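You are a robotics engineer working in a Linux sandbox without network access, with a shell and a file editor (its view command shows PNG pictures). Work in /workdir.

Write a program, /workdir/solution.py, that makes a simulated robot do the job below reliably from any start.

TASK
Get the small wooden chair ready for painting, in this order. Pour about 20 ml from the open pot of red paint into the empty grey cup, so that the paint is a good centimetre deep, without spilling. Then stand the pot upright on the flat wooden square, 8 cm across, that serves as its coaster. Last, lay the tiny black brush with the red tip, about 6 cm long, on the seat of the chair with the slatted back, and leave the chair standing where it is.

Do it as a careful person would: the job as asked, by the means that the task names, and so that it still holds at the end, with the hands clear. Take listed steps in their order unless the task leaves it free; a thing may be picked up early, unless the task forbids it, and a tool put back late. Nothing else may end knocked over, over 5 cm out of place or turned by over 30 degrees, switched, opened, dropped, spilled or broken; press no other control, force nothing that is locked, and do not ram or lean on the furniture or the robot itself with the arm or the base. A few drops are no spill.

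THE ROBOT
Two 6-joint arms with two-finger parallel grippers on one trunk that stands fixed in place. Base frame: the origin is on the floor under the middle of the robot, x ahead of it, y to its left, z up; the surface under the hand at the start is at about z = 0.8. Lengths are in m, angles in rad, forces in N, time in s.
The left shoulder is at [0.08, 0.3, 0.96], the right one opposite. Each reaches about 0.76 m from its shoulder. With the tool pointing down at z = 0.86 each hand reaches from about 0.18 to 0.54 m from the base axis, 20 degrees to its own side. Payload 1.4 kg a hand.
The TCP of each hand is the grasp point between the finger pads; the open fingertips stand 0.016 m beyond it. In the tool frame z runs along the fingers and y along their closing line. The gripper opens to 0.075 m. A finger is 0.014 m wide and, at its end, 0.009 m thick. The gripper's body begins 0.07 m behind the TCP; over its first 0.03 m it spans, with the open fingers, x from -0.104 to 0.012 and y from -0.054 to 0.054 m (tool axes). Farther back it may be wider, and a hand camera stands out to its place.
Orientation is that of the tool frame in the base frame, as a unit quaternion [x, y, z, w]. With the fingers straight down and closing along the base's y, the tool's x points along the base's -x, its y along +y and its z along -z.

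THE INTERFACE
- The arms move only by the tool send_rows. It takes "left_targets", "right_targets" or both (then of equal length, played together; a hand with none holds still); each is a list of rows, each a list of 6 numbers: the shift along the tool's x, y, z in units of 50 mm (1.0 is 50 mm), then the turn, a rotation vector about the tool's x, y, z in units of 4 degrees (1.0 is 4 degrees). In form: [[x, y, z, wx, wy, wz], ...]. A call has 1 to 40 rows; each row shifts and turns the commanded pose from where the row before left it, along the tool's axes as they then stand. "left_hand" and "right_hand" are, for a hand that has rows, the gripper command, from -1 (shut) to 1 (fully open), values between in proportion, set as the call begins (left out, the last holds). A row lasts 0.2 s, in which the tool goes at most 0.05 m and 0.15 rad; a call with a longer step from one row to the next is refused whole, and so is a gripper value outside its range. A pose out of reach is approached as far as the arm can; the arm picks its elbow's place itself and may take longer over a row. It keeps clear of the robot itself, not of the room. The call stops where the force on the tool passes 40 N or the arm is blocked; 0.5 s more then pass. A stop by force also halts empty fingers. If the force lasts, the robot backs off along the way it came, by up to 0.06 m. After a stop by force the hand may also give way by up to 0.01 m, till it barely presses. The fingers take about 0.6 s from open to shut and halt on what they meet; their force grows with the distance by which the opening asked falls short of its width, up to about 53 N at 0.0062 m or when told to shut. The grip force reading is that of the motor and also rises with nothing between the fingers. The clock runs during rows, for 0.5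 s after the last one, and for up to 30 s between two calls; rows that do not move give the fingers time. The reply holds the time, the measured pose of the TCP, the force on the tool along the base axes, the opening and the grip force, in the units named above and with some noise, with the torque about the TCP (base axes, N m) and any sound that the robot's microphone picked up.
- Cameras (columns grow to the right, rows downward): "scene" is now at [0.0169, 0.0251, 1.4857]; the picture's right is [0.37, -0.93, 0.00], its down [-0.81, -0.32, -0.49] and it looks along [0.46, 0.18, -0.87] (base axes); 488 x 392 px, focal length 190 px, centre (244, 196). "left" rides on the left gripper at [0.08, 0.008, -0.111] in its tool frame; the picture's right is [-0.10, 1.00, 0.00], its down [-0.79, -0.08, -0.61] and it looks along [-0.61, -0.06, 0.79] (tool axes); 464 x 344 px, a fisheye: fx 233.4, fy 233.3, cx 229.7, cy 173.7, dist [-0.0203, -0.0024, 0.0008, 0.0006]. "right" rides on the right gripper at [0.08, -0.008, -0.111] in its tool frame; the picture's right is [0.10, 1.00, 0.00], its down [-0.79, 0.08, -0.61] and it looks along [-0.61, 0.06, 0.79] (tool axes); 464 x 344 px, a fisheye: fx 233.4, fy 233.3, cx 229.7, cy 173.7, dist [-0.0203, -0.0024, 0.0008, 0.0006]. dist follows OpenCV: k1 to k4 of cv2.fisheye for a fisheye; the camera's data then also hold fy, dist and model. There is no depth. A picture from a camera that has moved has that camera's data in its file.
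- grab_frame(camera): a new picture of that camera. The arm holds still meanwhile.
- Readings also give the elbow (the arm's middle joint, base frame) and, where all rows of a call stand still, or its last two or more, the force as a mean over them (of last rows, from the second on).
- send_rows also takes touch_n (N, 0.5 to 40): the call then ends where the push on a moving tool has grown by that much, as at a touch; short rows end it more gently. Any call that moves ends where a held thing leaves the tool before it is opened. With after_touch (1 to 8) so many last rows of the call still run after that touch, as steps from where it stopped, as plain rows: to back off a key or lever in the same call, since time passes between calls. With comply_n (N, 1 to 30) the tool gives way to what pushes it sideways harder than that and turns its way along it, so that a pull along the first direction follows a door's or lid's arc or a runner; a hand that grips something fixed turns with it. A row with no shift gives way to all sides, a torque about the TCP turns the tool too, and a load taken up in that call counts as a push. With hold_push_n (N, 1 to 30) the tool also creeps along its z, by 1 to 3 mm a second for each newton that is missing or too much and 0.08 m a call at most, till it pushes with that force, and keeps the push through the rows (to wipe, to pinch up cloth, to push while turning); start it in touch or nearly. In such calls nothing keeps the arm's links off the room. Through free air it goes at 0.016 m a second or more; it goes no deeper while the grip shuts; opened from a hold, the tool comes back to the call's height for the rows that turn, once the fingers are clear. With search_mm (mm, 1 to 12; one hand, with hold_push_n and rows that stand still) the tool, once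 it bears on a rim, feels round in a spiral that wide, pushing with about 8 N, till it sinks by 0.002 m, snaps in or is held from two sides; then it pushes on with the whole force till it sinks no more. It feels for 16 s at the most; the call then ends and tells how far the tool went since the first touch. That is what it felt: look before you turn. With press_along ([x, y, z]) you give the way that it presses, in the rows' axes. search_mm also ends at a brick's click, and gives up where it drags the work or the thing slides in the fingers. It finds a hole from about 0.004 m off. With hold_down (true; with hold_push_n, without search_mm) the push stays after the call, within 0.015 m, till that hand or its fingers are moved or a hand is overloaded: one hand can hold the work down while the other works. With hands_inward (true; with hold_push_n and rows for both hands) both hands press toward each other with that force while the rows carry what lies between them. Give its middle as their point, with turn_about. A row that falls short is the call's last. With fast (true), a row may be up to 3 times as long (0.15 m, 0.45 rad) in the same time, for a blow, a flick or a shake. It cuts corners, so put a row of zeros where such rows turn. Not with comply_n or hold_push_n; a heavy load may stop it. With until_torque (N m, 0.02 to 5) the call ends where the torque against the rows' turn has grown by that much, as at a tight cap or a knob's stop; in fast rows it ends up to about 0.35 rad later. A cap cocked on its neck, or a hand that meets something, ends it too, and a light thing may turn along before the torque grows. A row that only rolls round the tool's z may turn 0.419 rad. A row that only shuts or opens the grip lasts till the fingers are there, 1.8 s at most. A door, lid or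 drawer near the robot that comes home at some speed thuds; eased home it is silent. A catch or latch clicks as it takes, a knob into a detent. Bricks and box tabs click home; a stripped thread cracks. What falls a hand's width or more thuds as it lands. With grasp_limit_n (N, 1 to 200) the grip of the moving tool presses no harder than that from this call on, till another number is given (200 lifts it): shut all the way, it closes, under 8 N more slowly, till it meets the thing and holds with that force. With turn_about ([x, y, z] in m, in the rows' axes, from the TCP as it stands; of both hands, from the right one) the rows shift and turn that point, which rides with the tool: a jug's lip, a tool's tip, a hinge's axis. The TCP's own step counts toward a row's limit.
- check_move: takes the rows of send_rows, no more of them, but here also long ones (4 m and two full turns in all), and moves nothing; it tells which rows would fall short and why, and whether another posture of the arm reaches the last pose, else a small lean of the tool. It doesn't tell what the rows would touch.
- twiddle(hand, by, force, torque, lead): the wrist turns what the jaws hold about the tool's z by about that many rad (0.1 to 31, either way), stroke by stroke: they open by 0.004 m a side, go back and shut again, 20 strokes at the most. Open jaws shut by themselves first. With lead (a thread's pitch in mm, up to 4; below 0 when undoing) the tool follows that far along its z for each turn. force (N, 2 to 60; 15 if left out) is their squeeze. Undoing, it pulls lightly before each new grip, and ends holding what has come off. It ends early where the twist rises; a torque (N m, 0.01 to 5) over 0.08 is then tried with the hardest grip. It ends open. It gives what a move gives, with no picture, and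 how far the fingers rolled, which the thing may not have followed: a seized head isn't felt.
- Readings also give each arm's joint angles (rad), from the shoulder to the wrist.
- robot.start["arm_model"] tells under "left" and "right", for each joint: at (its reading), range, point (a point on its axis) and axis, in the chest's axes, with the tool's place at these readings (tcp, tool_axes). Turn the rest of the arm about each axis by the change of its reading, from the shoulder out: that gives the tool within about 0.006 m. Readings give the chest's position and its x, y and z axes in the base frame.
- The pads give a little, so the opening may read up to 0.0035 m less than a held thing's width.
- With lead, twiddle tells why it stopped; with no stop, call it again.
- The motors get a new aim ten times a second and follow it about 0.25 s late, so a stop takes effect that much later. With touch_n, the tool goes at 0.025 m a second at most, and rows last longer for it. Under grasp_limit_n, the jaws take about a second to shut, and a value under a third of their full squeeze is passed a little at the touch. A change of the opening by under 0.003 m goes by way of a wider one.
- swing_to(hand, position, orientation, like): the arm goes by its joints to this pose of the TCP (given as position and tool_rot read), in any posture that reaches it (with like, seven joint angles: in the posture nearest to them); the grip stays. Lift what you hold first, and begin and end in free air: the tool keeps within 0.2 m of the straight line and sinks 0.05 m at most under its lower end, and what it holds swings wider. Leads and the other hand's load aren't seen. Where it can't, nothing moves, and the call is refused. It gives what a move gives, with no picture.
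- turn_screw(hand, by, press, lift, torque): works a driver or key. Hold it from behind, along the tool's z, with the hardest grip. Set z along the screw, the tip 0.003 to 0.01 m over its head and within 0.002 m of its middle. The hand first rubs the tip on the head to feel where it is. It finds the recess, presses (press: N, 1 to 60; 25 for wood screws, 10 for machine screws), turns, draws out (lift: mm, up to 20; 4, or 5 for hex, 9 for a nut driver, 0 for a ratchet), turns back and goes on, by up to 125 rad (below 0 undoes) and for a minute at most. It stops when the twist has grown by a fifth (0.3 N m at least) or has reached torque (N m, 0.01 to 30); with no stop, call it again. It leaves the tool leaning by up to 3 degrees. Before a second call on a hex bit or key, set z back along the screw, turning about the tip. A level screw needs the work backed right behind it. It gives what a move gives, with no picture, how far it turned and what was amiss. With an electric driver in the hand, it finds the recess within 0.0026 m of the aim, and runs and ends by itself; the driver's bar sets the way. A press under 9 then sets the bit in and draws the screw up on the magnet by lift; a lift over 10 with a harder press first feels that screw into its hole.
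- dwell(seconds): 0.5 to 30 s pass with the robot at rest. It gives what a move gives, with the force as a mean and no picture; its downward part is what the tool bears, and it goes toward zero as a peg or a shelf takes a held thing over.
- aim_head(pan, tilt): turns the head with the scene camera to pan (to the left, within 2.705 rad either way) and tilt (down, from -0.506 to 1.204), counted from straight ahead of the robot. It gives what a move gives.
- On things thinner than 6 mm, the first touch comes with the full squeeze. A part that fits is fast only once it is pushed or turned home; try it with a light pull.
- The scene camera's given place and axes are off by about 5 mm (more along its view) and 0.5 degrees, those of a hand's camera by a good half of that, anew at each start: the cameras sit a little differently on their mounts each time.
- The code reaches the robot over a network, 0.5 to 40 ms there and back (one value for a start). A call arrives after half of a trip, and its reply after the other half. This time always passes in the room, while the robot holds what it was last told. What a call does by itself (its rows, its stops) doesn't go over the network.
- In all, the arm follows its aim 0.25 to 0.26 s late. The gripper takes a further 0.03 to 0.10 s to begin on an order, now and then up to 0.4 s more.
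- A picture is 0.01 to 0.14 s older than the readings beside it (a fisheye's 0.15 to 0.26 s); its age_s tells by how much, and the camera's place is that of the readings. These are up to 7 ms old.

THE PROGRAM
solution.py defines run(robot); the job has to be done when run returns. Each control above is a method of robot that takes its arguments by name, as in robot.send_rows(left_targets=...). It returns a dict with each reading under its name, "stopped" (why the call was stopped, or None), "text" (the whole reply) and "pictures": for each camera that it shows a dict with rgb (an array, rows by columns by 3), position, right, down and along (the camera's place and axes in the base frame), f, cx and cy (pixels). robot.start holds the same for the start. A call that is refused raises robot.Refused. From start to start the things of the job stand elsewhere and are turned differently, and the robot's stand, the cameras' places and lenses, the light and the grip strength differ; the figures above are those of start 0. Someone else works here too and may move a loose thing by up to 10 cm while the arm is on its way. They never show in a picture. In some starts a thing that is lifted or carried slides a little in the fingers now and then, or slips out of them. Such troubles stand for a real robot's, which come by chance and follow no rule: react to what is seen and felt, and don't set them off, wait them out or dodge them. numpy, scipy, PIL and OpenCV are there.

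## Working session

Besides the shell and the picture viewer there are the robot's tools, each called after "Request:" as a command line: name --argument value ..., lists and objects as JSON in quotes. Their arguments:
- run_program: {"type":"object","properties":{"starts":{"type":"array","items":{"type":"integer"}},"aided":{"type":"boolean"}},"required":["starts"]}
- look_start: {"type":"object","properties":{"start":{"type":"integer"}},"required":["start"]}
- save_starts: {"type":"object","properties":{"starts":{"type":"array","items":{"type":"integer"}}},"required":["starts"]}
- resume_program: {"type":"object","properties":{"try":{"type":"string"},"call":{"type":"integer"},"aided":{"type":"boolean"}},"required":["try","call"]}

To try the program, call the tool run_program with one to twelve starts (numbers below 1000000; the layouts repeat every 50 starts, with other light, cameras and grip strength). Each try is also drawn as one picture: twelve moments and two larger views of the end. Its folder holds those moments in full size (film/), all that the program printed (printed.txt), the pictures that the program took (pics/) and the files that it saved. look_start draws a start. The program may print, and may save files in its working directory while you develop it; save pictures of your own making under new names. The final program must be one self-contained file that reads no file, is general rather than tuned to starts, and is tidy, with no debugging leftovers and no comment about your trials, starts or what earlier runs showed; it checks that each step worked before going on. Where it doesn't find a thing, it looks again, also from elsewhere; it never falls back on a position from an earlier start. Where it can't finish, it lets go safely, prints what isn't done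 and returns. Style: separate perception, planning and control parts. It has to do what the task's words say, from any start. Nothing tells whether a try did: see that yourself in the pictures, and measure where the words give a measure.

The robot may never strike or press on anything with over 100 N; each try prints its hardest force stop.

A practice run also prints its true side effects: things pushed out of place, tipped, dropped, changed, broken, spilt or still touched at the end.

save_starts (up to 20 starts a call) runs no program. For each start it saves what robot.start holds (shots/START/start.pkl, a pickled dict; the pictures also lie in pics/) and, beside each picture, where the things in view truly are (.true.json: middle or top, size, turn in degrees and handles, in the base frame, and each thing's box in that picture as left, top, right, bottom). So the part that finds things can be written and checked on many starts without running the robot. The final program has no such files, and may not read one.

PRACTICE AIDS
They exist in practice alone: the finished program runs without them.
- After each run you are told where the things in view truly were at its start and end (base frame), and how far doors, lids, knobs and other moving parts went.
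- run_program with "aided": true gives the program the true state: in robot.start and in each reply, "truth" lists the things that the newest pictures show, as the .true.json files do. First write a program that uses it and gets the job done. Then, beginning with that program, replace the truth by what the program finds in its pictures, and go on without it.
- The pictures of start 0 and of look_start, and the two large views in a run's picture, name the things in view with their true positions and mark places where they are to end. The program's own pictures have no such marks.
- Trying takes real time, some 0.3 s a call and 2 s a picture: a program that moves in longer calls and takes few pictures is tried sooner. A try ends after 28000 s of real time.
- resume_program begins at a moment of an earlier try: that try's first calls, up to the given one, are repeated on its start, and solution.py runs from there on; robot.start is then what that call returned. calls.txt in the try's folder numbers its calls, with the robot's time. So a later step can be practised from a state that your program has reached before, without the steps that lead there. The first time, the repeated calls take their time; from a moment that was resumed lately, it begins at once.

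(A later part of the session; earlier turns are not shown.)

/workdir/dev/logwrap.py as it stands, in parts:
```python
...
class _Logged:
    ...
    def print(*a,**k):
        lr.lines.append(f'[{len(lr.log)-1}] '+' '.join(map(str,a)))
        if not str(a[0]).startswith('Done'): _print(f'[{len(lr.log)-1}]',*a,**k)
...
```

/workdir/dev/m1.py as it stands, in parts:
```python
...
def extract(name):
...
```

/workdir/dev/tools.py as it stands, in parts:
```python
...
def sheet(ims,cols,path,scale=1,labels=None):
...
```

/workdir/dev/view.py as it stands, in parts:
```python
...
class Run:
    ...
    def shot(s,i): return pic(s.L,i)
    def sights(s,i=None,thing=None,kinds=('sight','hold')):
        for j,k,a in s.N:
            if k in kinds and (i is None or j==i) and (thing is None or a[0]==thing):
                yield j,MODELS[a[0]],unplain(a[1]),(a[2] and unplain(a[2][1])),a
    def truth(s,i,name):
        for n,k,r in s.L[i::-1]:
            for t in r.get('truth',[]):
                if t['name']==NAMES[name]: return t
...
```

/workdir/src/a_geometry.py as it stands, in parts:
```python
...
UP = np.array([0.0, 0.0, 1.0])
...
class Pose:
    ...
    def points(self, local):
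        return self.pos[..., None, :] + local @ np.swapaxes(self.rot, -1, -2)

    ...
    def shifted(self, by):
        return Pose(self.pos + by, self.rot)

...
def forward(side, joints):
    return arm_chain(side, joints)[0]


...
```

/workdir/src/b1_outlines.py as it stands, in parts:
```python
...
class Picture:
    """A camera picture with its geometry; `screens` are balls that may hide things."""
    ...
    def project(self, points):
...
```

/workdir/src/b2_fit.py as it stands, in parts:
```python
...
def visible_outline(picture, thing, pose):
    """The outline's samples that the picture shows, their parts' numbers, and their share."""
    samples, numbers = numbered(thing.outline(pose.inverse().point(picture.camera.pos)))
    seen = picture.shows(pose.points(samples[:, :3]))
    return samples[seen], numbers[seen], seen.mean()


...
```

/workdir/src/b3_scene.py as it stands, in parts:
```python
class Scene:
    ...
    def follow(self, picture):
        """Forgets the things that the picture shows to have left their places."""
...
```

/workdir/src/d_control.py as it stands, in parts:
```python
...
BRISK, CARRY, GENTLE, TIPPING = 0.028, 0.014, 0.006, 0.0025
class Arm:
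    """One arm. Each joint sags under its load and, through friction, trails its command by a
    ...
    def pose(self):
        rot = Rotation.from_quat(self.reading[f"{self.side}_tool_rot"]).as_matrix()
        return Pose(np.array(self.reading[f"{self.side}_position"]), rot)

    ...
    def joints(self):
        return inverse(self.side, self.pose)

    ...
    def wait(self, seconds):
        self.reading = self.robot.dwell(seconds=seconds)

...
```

View /workdir/runs/011_start14/film.png

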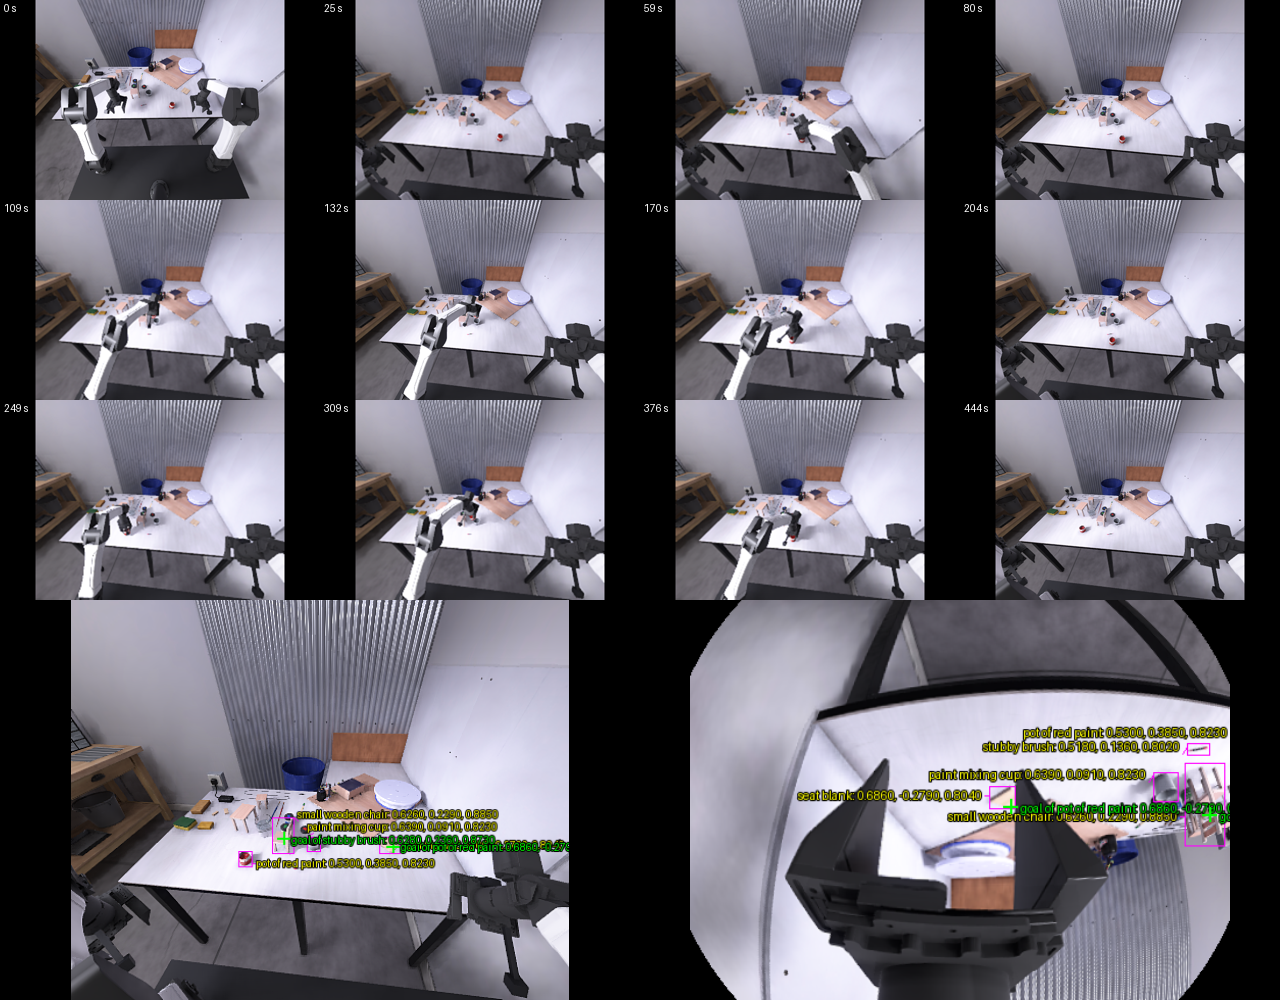

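```bash
cd /workdir && cat > dev/full.py <<'E'
from dev.view import *
tiles=[];lab=[]
for spec in sys.argv[1:]:
    name,idx=spec.split(':'); R=Run(name)
    for i in map(int,idx.split(',')):
        sh=R.shot(abs(i)); im=sh['rgb'].copy(); P=Picture(sh)
        for j,m,e,p,a in (R.sights(i) if i>0 else []):
            s,_,_=visible_outline(P,m,p or e)
            for u in P.project((p or e).points(s[::2,:3])): cv2.circle(im,(int(round(u[0])),int(round(u[1]))),0,(0,255,0) if p else (255,255,0),-1)
        if im.shape[0]==344: im=im[::-1,::-1][70:,80:-80]
        tiles.append(cv2.resize(im,(320,288),interpolation=cv2.INTER_LINEAR)); lab.append(f'{name[-2:]} {i}')
sheet(tiles,4,'pics/a.png',labels=lab)
E
python -m dev.full 011_start13:22,24,34,36,45,47,62,66 011_start14:53,55,57,75; python -m dev.j1 011_start13 right 19 68 | awk '{print}' | sed 's/  */ /g' | grep -E "^(21|23|25|33|35|37|44|46|59|61|64|65) " | cut -c1-170
```

```text
21 send_rows 10 [ 0.566 -0.021 0.917] [ 0.509 0.869 0.672 0.739 -0.042 0.085] 26.6 [-4. -2.3 -0.7] [-0.014 -0.006 0.103] 32 [0.576, -0.003, 0.823] None
23 send_rows 13 [ 0.596 -0.007 0.871] [ 0.505 1.2 0.211 0.908 -0.037 0.081] 0.3 [ 4.9 2.5 -0.1] [0.023 0.013 0.089] 35 [0.576, -0.003, 0.823] None
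25 send_rows 8 [ 0.575 -0.016 0.927] [ 0.508 0.866 0.66 0.705 -0.036 0.08 ] 25.5 [-11.6 -7.5 -3.6] [-0.038 -0.023 0.055] 27 [0.576, -0.003, 0.823] None
33 send_rows 12 [0.59 0.007 0.882] [ 0.451 1.155 0.288 0.855 0.362 -0.345] 2.8 [6.5 3.2 0.7] [0.009 0.02 0.077] 37 [0.576, -0.003, 0.823] None
35 send_rows 19 [ 0.586 -0. 0.868] [ 0.428 0.952 0.788 0.452 0.416 -0.32 ] 37.5 [ 6.3 3. -1.2] [0.01 0.003 0.057] 41 [0.57, 0.01, 0.823] None
37 send_rows 16 [ 0.584 -0.001 0.867] [ 0.415 0.874 1.001 0.211 0.457 -0.284] 62.1 [ 5.6 2.6 -1.5] [0.008 0.002 0.059] 47 [0.57, 0.01, 0.823] None
44 send_rows 17 [0.591 0.01 0.868] [ 0.448 1.164 0.334 0.795 0.388 -0.322] 4.6 [9.7 4. 0.6] [0.017 0.011 0.063] 37 [0.57, 0.01, 0.823] None
46 dwell 0 [0.589 0.01 0.865] [ 0.448 1.161 0.347 0.793 0.387 -0.32 ] 5.2 [9.4 3.5 0.9] [0.009 0.008 0.049] 36 [0.57, 0.01, 0.823] None
59 send_rows 23 [0.583 0.011 0.861] [ 0.461 1.199 0.27 0.87 0.363 -0.32 ] 2.1 [13.8 5.8 -1.9] [0.023 0.019 0.088] 39 [0.57, 0.01, 0.823] None
61 dwell 0 [0.585 0.012 0.865] [ 0.461 1.192 0.272 0.858 0.363 -0.321] 2.2 [9.8 4.3 0.3] [0.002 0.008 0.048] 34 [0.57, 0.01, 0.823] None
64 send_rows 12 [ 0.565 -0.013 0.893] [ 0.434 0.994 0.531 0.832 0.378 -0.342] 15.7 [-8.7 -2.8 -3.7] [ 0.002 -0.006 0.074] 32 [0.554, 0.004, 0.823] None
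65 send_rows 12 [ 0.552 -0.036 0.989] [ 0.473 0.934 0.243 1.15 0.067 -0.015] 1.2 [8.6 3.4 2.7] [-0.006 -0.03 0.178] 31 [0.554, 0.004, 0.823] None
```

View /workdir/pics/a.png

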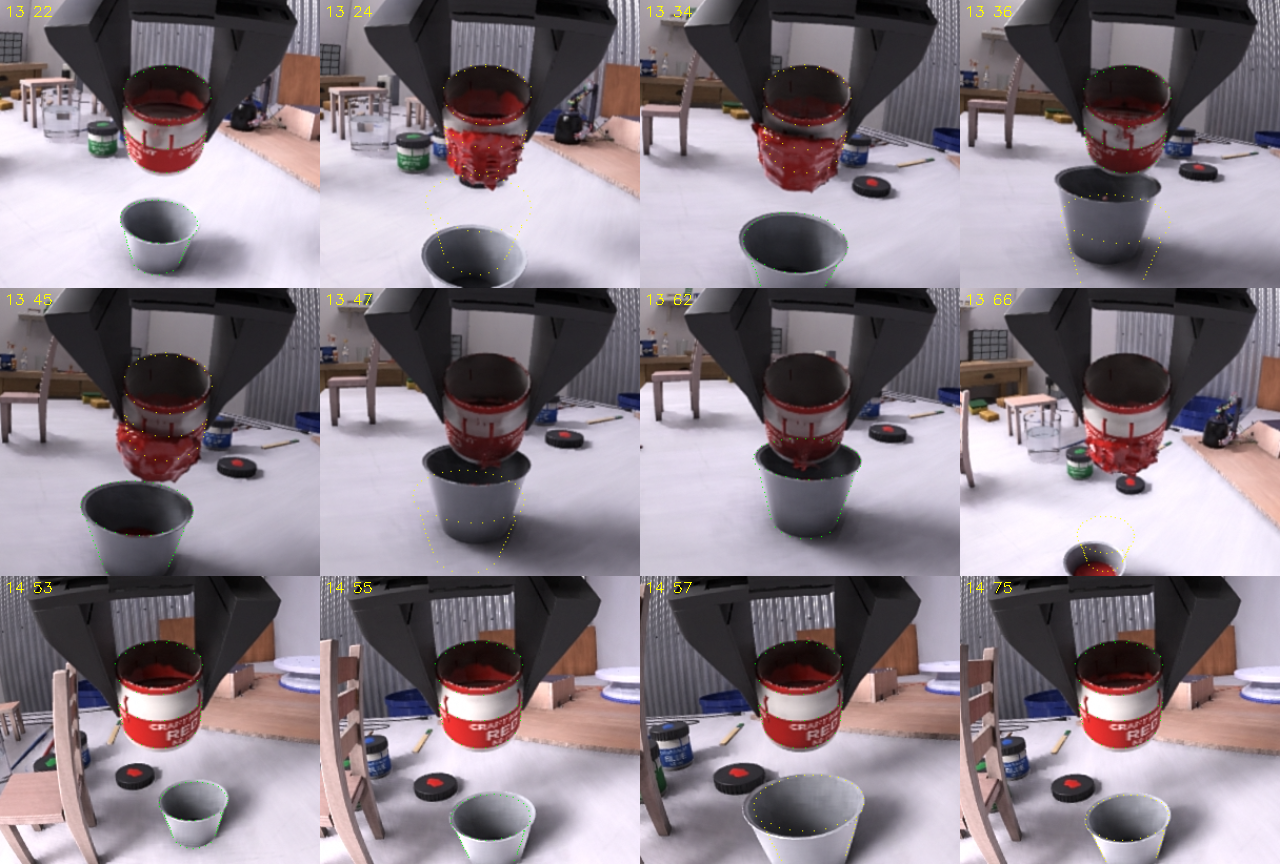

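```bash
cd /workdir && cat > dev/x.py <<'E'
from dev.m1 import *
R=Run('011_start13'); M={m['i']:m for m in extract('011_start13')['right']}
for i in [21,23,24,25,33,34,35,44,45,46,47,59,60,61,62,63,64,65]:
    n,k,r=R.L[i]; p=R.truth(i,'pot')
    s=f"{i} {n[:5]} t{r.get('time_s')} "
    if 'right_position' in r: s+=f"{r['right_position']} {r['right_joint angles'][1::2]} {r['right_joint angles'][4]} "
    if i in M: c=M[i]['C']; s+=f"cmd {forward('right',c[-1]).pos} {c[-1][1:4]+[0,.24,0]} minbend {c[:,2].min():.2f} dt {r['time_s']-[x[2]['time_s'] for x in R.L[:i] if 'time_s' in x[2]][-1]:.1f} rows {len(c)-1}"
    print(s,p['centre'],p.get('tilt'),[x.get('age_s') for x in r.get('pictures',{}).values()])
print(R.L[23][2]['text'][-300:]); print(M[23]['C'][:,1:4].T)
E
python -m dev.x
```

```text
21 send_ t49.3 [0.5663, -0.0214, 0.9169] [0.871, 0.909, 1.613] 0.742 cmd [ 0.57  -0.02   0.916] [0.883 0.894 0.736] minbend 0.65 dt 3.3 rows 10 [0.562, -0.009, 0.926] 32 []
23 send_ t53.0 [0.5958, -0.007, 0.8711] [1.196, 0.459, 1.607] 0.904 cmd [ 0.601 -0.006  0.879] [1.191 0.449 0.892] minbend 0.21 dt 3.7 rows 13 [0.599, 0.01, 0.912] 35 []
24 grab_ tNone  [0.599, 0.009, 0.912] 35 [0.189]
25 send_ t55.6 [0.5749, -0.0161, 0.9271] [0.862, 0.906, 1.607] 0.702 cmd [ 0.575 -0.014  0.922] [0.887 0.878 0.717] minbend 0.21 dt 2.6 rows 8 [0.538, -0.026, 0.878] 27 []
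33 send_ t70.3 [0.5902, 0.0066, 0.8824] [1.148, 0.539, 1.21] 0.848 cmd [0.59  0.011 0.879] [1.145 0.564 0.818] minbend 0.32 dt 3.7 rows 12 [0.585, 0.017, 0.9] 37 []
34 grab_ tNone  [0.585, 0.017, 0.9] 37 [0.198]
35 send_ t75.1 [0.5858, -0.0001, 0.8678] [0.953, 1.026, 1.155] 0.454 cmd [0.59  0.003 0.88 ] [0.933 1.031 0.433] minbend 0.31 dt 4.8 rows 19 [0.58, 0.013, 0.88] 41 []
44 send_ t96.4 [0.591, 0.0104, 0.868] [1.159, 0.583, 1.183] 0.791 cmd [0.591 0.012 0.873] [1.15  0.585 0.785] minbend 0.34 dt 3.9 rows 17 [0.587, 0.021, 0.886] 37 []
45 grab_ tNone  [0.587, 0.021, 0.886] 37 [0.19]
46 dwell t101.6 [0.5892, 0.0098, 0.8651] [1.159, 0.592, 1.183] 0.791  [0.579, 0.018, 0.872] 36 []
47 grab_ tNone  [0.579, 0.018, 0.872] 36 [0.192]
59 send_ t131.3 [0.5827, 0.0109, 0.861] [1.197, 0.513, 1.208] 0.869 cmd [0.588 0.016 0.876] [1.173 0.517 0.844] minbend 0.28 dt 5.1 rows 23 [0.593, 0.029, 0.911] 39 []
60 grab_ tNone  [0.593, 0.029, 0.911] 39 [0.2]
61 dwell t136.6 [0.5853, 0.0122, 0.8654] [1.192, 0.513, 1.208] 0.859  [0.572, 0.018, 0.871] 34 []
62 grab_ tNone  [0.572, 0.018, 0.871] 34 [0.178]
63 dwell t157.5 [0.5848, 0.0126, 0.8658] [1.189, 0.518, 1.208] 0.857  [0.571, 0.019, 0.871] 34 []
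64 send_ t160.4 [0.565, -0.0133, 0.8935] [0.993, 0.777, 1.194] 0.829 cmd [ 0.572 -0.012  0.91 ] [0.975 0.758 0.819] minbend 0.28 dt 2.9 rows 12 [0.556, -0.002, 0.897] 32 []
65 send_ t163.4 [0.5525, -0.0359, 0.9888] [0.93, 0.49, 1.501] 1.145 cmd [ 0.551 -0.034  0.991] [0.916 0.509 1.133] minbend 0.27 dt 3.0 rows 12 [0.548, -0.026, 1.001] 31 []
joint angles: [0.504, 1.196, 0.0, 0.459, 0.904, 1.607, 0.08]
right_elbow: [0.2928, -0.1711, 1.0585]
right joints allow a turn about the tool's z of: [1.92, -2.094]
chest position: [-0.0001, -0.0001, 0.9601]
chest axes: [[1.0, 0.0, 0.0], [0.0, 1.0, 0.0], [0.0, 0.0, 1.0]]
head pan, tilt: [0.098, 0.62]
[[0.883 0.898 0.918 0.945 0.972 1.002 1.032 1.066 1.102 1.136 1.162 1.178 1.187 1.191]
 [0.654 0.639 0.613 0.579 0.542 0.502 0.459 0.408 0.354 0.298 0.256 0.229 0.214 0.209]
 [0.736 0.747 0.753 0.762 0.772 0.784 0.797 0.814 0.833 0.856 0.873 0.884 0.89  0.892]]
```

```bash
cd /workdir && cat > solution.py <<'E'
def run(robot):
    def show(r):
        p=[t for t in r['truth'] if t['name']=='pot of red paint'][0]
        print(r.get('time_s'),p['centre'],p.get('tilt'),r.get('right_position'),r.get('right_joint angles',[0]*7)[1:5],r.get('right_contact_force'))
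    show(robot.start)
    for i in range(12): show(robot.dwell(seconds=0.5))
    for i in range(3): show(robot.dwell(seconds=3))
E
grep -n "" runs/011_start13/calls.txt | sed -n 20,27p | cut -c1-120
```

```text
20:20 46.1 s grab_frame
21:21 49.3 s send_rows
22:22 49.4 s grab_frame
23:23 53.0 s send_rows
24:24 53.0 s grab_frame
25:25 55.6 s send_rows
26:26 55.6 s grab_frame
27:27 59.1 s send_rows
```

Request:
resume_program --try "011_start13" --call 23 --aided true

```text
start 13: the program ran to its end; ended at 76 s after 15 calls; force stops 0; side effects: red paint is still touched; picture: runs/012_start13/film.png
truly, at the start (base frame, m): pot of red paint middle [0.453, -0.091, 0.823], turned -33.0 degrees; paint mixing cup middle [0.576, -0.003, 0.823], turned -65.0 degrees; seat blank middle [0.567, -0.215, 0.804], turned 6.0 degrees; stubby brush middle [0.428, 0.171, 0.802], turned 172.0 degrees; small wooden chair middle [0.509, 0.312, 0.885], turned 89.0 degrees; rinsing glass middle [0.715, 0.305, 0.846], turned 180.0 degrees; lid of the green paint middle [0.72, 0.195, 0.845], turned 180.0 degrees; pot of green paint middle [0.72, 0.195, 0.823], turned 180.0 degrees; model table middle [0.76, 0.425, 0.85], turned 172.0 degrees; lid of the red paint middle [0.75, 0.1, 0.806], turned -180.0 degrees; lid of the blue paint middle [0.8, 0.195, 0.845], turned 180.0 degrees; pot of blue paint middle [0.8, 0.195, 0.823], turned 180.0 degrees
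truly, at the end (base frame, m): pot of red paint middle [0.577, -0.004, 0.871], turned -3.0 degrees; paint mixing cup middle [0.576, -0.003, 0.823], turned -65.0 degrees; seat blank middle [0.567, -0.215, 0.804], turned 6.0 degrees; stubby brush middle [0.428, 0.171, 0.802], turned 172.0 degrees; small wooden chair middle [0.509, 0.312, 0.885], turned 89.0 degrees; lid of the red paint middle [0.75, 0.1, 0.806], turned -180.0 degrees; lid of the green paint middle [0.72, 0.195, 0.845], turned 180.0 degrees; pot of green paint middle [0.72, 0.195, 0.823], turned 180.0 degrees; lid of the blue paint middle [0.8, 0.195, 0.845], turned 180.0 degrees; pot of blue paint middle [0.8, 0.195, 0.823], turned 180.0 degrees; rinsing glass middle [0.715, 0.305, 0.846], turned 180.0 degrees; teach arm hand middle [0.999, -0.001, 0.838], turned to 0.0 degrees (shut 0.0, open 110.0); teach arm fore link middle [1.004, -0.017, 0.89], turned to 0.0 degrees (shut 0.0, open 100.0); teach arm upper link middle [1.013, 0.008, 0.927], turned to -0.0 degrees (shut 0.0, open 60.0)
truly, parts that move: teach arm fore link turns from 0 (shut) to 100 (open) degrees: 0 at the start, 0 to 0 on the way, 0 at the end; teach arm hand turns from 0 (shut) to 110 (open) degrees: 0 at the start, 0 to 0 on the way, 0 at the end; teach arm upper link turns from 0 (shut) to 60 (open) degrees: -0 at the start, -0 to -0 on the way, -0 at the end
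52.9 [0.603, 0.013, 0.921] 37 [0.5953, -0.007, 0.8679] [1.21, 0.0, 0.44, 0.916] [9.5, 5.7, 0.5]
53.9 [0.584, 0.001, 0.882] 31 [0.5956, -0.0066, 0.8679] [1.21, 0.0, 0.442, 0.911] [9.6, 5.8, -0.7]
55.0 [0.576, -0.003, 0.869] 29 [0.5938, -0.0074, 0.8652] [1.194, 0.0, 0.482, 0.894] [-0.2, 0.0, -2.4]
56.0 [0.576, -0.003, 0.869] 29 [0.5939, -0.0074, 0.8653] [1.194, 0.0, 0.482, 0.894] [0.3, 0.1, -2.3]
57.0 [0.576, -0.003, 0.869] 29 [0.5939, -0.0075, 0.8654] [1.194, 0.0, 0.482, 0.894] [-0.8, 0.9, -1.8]
58.0 [0.576, -0.003, 0.869] 29 [0.594, -0.0075, 0.8655] [1.194, 0.0, 0.482, 0.894] [0.8, 0.9, -1.3]
59.0 [0.577, -0.003, 0.87] 29 [0.594, -0.0075, 0.8656] [1.194, 0.0, 0.482, 0.894] [0.1, 0.4, -1.7]
60.0 [0.577, -0.003, 0.87] 29 [0.5941, -0.0075, 0.8657] [1.194, 0.0, 0.48, 0.894] [1.2, -0.1, -2.2]
61.0 [0.577, -0.003, 0.87] 29 [0.5941, -0.0075, 0.8659] [1.194, 0.0, 0.48, 0.894] [-0.1, 0.2, -2.1]
62.0 [0.577, -0.003, 0.87] 29 [0.5942, -0.0075, 0.866] [1.194, 0.0, 0.48, 0.894] [-0.3, 0.6, -2.0]
63.0 [0.577, -0.003, 0.87] 29 [0.5942, -0.0075, 0.8661] [1.194, 0.0, 0.48, 0.894] [-0.2, 1.4, -1.2]
64.0 [0.577, -0.003, 0.87] 29 [0.5943, -0.0075, 0.8662] [1.194, 0.0, 0.48, 0.894] [0.7, 0.7, -1.1]
65.1 [0.577, -0.004, 0.87] 29 [0.5943, -0.0075, 0.8663] [1.194, 0.0, 0.48, 0.894] [1.0, 1.2, -1.5]
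68.6 [0.577, -0.004, 0.871] 30 [0.5944, -0.0075, 0.8666] [1.194, 0.0, 0.48, 0.894] [0.5, -0.5, -1.8]
72.1 [0.577, -0.004, 0.871] 30 [0.5945, -0.0076, 0.8669] [1.192, 0.0, 0.48, 0.894] [0.3, 0.1, -1.8]
75.6 [0.577, -0.004, 0.871] 30 [0.5948, -0.0077, 0.8673] [1.192, 0.0, 0.478, 0.894] [1.0, 1.0, -1.7]
```

```bash
cd /workdir && cat > dev/x.py <<'E'
from dev.m1 import *
M={m['i']:m for m in extract('011_start13')['right']}; print(list(map(float,np.round(M[21]['C'][-1],5))))
E
Q=$(python -m dev.x); cat src/[a-d]*.py > solution.py; cat >> solution.py <<E
import time
def note(*a): pass
def run(robot):
    arm=Arm(robot,'right'); arm.command=forward('right',np.array($Q))
    def z(r): return [t for t in r['truth'] if t['name']=='pot of red paint'][0]['centre'][2]*1000
    def series(label,n=8):
        v=[]
        for i in range(n): v.append(z(robot.grab_frame(camera='right'))); time.sleep(.06)
        t=arm.reading['time_s']; arm.wait(.5); print(label,np.array(v,int),'T',round(arm.reading['time_s']-t-1,2),'q',np.round(arm.joints[1:4],2))
    arm.line(arm.pose.shifted(.07*UP),GENTLE); arm.wait(4); series('base',4)
    q0=arm.joints; d=np.array([0,.31,-.42,.16,0,0]); d[2]=.22-q0[2]; d[1]=-d[2]*.65; print(q0,d)
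    line=lambda a,b:np.linspace(a,b,20)[1:]
    arm.follow(line(q0,q0+d),GENTLE); series('out',16); arm.wait(1); series('later'); arm.wait(4); series('later')
    arm.follow(line(q0+d,q0),GENTLE); series('back'); arm.wait(6)
    arm.follow(line(q0,q0+d),.002); series('out slow'); arm.wait(6)
    arm.follow(line(q0+d,q0),.002); series('back slow'); arm.wait(4)
    arm.follow(line(q0,q0+d),.014); series('out fast'); arm.wait(6)
E
```

```text
(no output)
```

Request:
resume_program --try "011_start13" --call 21 --aided true

```text
start 13: the program crashed; ended at 49 s after 0 calls; force stops 0; side effects: red paint is still touched; picture: runs/013_start13/film.png
truly, at the start (base frame, m): pot of red paint middle [0.453, -0.091, 0.823], turned -33.0 degrees; paint mixing cup middle [0.576, -0.003, 0.823], turned -65.0 degrees; seat blank middle [0.567, -0.215, 0.804], turned 6.0 degrees; stubby brush middle [0.428, 0.171, 0.802], turned 172.0 degrees; small wooden chair middle [0.509, 0.312, 0.885], turned 89.0 degrees; rinsing glass middle [0.715, 0.305, 0.846], turned 180.0 degrees; lid of the green paint middle [0.72, 0.195, 0.845], turned 180.0 degrees; pot of green paint middle [0.72, 0.195, 0.823], turned 180.0 degrees; model table middle [0.76, 0.425, 0.85], turned 172.0 degrees; lid of the red paint middle [0.75, 0.1, 0.806], turned -180.0 degrees; lid of the blue paint middle [0.8, 0.195, 0.845], turned 180.0 degrees; pot of blue paint middle [0.8, 0.195, 0.823], turned 180.0 degrees
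truly, at the end (base frame, m): pot of red paint middle [0.562, -0.01, 0.927], turned -4.0 degrees; paint mixing cup middle [0.576, -0.003, 0.823], turned -65.0 degrees; seat blank middle [0.567, -0.215, 0.804], turned 6.0 degrees; stubby brush middle [0.428, 0.171, 0.802], turned 172.0 degrees; small wooden chair middle [0.509, 0.312, 0.885], turned 89.0 degrees; lid of the red paint middle [0.75, 0.1, 0.806], turned -180.0 degrees; lid of the green paint middle [0.72, 0.195, 0.845], turned 180.0 degrees; pot of green paint middle [0.72, 0.195, 0.823], turned 180.0 degrees; lid of the blue paint middle [0.8, 0.195, 0.845], turned 180.0 degrees; pot of blue paint middle [0.8, 0.195, 0.823], turned 180.0 degrees; rinsing glass middle [0.715, 0.305, 0.846], turned 180.0 degrees; teach arm fore link middle [1.004, -0.017, 0.89], turned to 0.0 degrees (shut 0.0, open 100.0)
truly, parts that move: teach arm fore link turns from 0 (shut) to 100 (open) degrees: 0 at the start, 0 to 0 on the way, 0 at the end
Traceback (most recent call last):
  File "solution.py", line 1452, in run
    arm.line(arm.pose.shifted(.07*UP),GENTLE); arm.wait(4); series('base',4)
    ~~~~~~~~^^^^^^^^^^^^^^^^^^^^^^^^^^^^^^^^^
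  File "solution.py", line 1415, in line
    self.follow(inverse(self.side, straight_line(self.pose, goal))[1:], pace)
    ~~~~~~~~~~~^^^^^^^^^^^^^^^^^^^^^^^^^^^^^^^^^^^^^^^^^^^^^^^^^^^^^^^^^^^^^^
  File "solution.py", line 1382, in follow
    raise Trouble(f"the way leads out of the {self.side} arm's reach")
<run_path>.Trouble: the way leads out of the right arm's reach
```

```bash
cd /workdir && sed -i 's/arm.line(arm.pose.shifted(.07\*UP),GENTLE)/arm.follow(np.linspace(arm.joints,arm.joints+[0,-.16,0,.1,0,0],9),GENTLE)/' solution.py
```

```text
(no output)
```

Request:
resume_program --try "011_start13" --call 21 --aided true

```text
start 13: the program ran to its end; ended at 124 s after 89 calls; force stops 0; side effects: red paint is still touched; picture: runs/014_start13/film.png
truly, at the start (base frame, m): pot of red paint middle [0.453, -0.091, 0.823], turned -33.0 degrees; paint mixing cup middle [0.576, -0.003, 0.823], turned -65.0 degrees; seat blank middle [0.567, -0.215, 0.804], turned 6.0 degrees; stubby brush middle [0.428, 0.171, 0.802], turned 172.0 degrees; small wooden chair middle [0.509, 0.312, 0.885], turned 89.0 degrees; rinsing glass middle [0.715, 0.305, 0.846], turned 180.0 degrees; lid of the green paint middle [0.72, 0.195, 0.845], turned 180.0 degrees; pot of green paint middle [0.72, 0.195, 0.823], turned 180.0 degrees; model table middle [0.76, 0.425, 0.85], turned 172.0 degrees; lid of the red paint middle [0.75, 0.1, 0.806], turned -180.0 degrees; lid of the blue paint middle [0.8, 0.195, 0.845], turned 180.0 degrees; pot of blue paint middle [0.8, 0.195, 0.823], turned 180.0 degrees
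truly, at the end (base frame, m): pot of red paint middle [0.564, -0.009, 0.957], turned -3.0 degrees; paint mixing cup middle [0.576, -0.003, 0.823], turned -65.0 degrees; seat blank middle [0.567, -0.215, 0.804], turned 6.0 degrees; stubby brush middle [0.428, 0.171, 0.802], turned 172.0 degrees; small wooden chair middle [0.509, 0.312, 0.885], turned 89.0 degrees; lid of the red paint middle [0.75, 0.1, 0.806], turned -180.0 degrees; lid of the green paint middle [0.72, 0.195, 0.845], turned 180.0 degrees; pot of green paint middle [0.72, 0.195, 0.823], turned 180.0 degrees; lid of the blue paint middle [0.8, 0.195, 0.845], turned 180.0 degrees; pot of blue paint middle [0.8, 0.195, 0.823], turned 180.0 degrees; rinsing glass middle [0.715, 0.305, 0.846], turned 180.0 degrees
truly, parts that move: teach arm fore link turns from 0 (shut) to 100 (open) degrees: 0 at the start, 0 to 0 on the way, 0 at the end; teach arm upper link turns from 0 (shut) to 60 (open) degrees: -0 at the start, -0 to -0 on the way, -0 at the end
base [1006 1006 1006 1006] T 0.3 q [0.71 0.67 0.85]
[ 0.50642412  0.70539104  0.66658108  0.85439799 -0.03604182  0.07736051] [ 0.          0.2902777  -0.44658108  0.16        0.          0.        ]
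out [991 991 992 992 989 987 984 981 978 975 972 969 965 962 959 956] T 1.4 q [1.05 0.18 1.05]
later [956 956 956 956 956 956 956 956] T 0.7 q [1.05 0.19 1.05]
later [955 955 955 955 955 955 955 955] T 0.7 q [1.05 0.19 1.04]
back [969 971 974 981 985 988 991 994] T 0.7 q [0.7  0.71 0.83]
out slow [976 976 976 976 976 976 976 976] T 0.6 q [0.98 0.26 1.01]
back slow [1004 1004 1004 1004 1004 1004 1004 1004] T 0.7 q [0.7  0.68 0.85]
out fast [1022 1020 1018 1016 1012 1010 1006 1004] T 0.7 q [1.04 0.2  1.03]
```

```bash
cd /workdir && cat dev/build.sh && dev/build.sh && wc -l src/*.py solution.py && ls && ls dev
```

```text
#!/bin/bash
cd /workdir
if [ "$1" = final ]; then cat src/[a-e]*.py | grep -v '^ *note(' > solution.py; else cat src/[a-e]*.py dev/logwrap.py > solution.py; fi
python -c "import ast;ast.parse(open('solution.py').read())" && wc -l solution.py
1857 solution.py
   293 src/a_geometry.py
   260 src/b1_outlines.py
   231 src/b2_fit.py
    63 src/b3_scene.py
   212 src/c1_paths.py
   228 src/c2_plans.py
   155 src/d_control.py
   370 src/e_task.py
  1857 solution.py
  3669 total
dev
pics
runs
shots
solution.py
src
start0
tools.py
P.pkl
a1.py
al.py
al2.py
base.py
build.sh
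cal.py
cal2.py
collect.py
data.pkl
data.py
e1.py
e2.py
e3.py
ed.py
f1.py
fit_brush.pkl
fit_chair.pkl
fit_coaster.pkl
fit_cup.pkl
fit_pot.pkl
full.py
g1.py
heads.pkl
heads.py
j1.py
k1.py
k2.py
k3.py
k4.py
lead.py
lib.py
logwrap.py
m1.py
m2.py
m3.py
m4.py
m5.py
moves.pkl
p1.py
p2.py
plot.py
pv.py
q1.py
s1.py
sum.py
tools.py
v1.py
view.py
x.py
```

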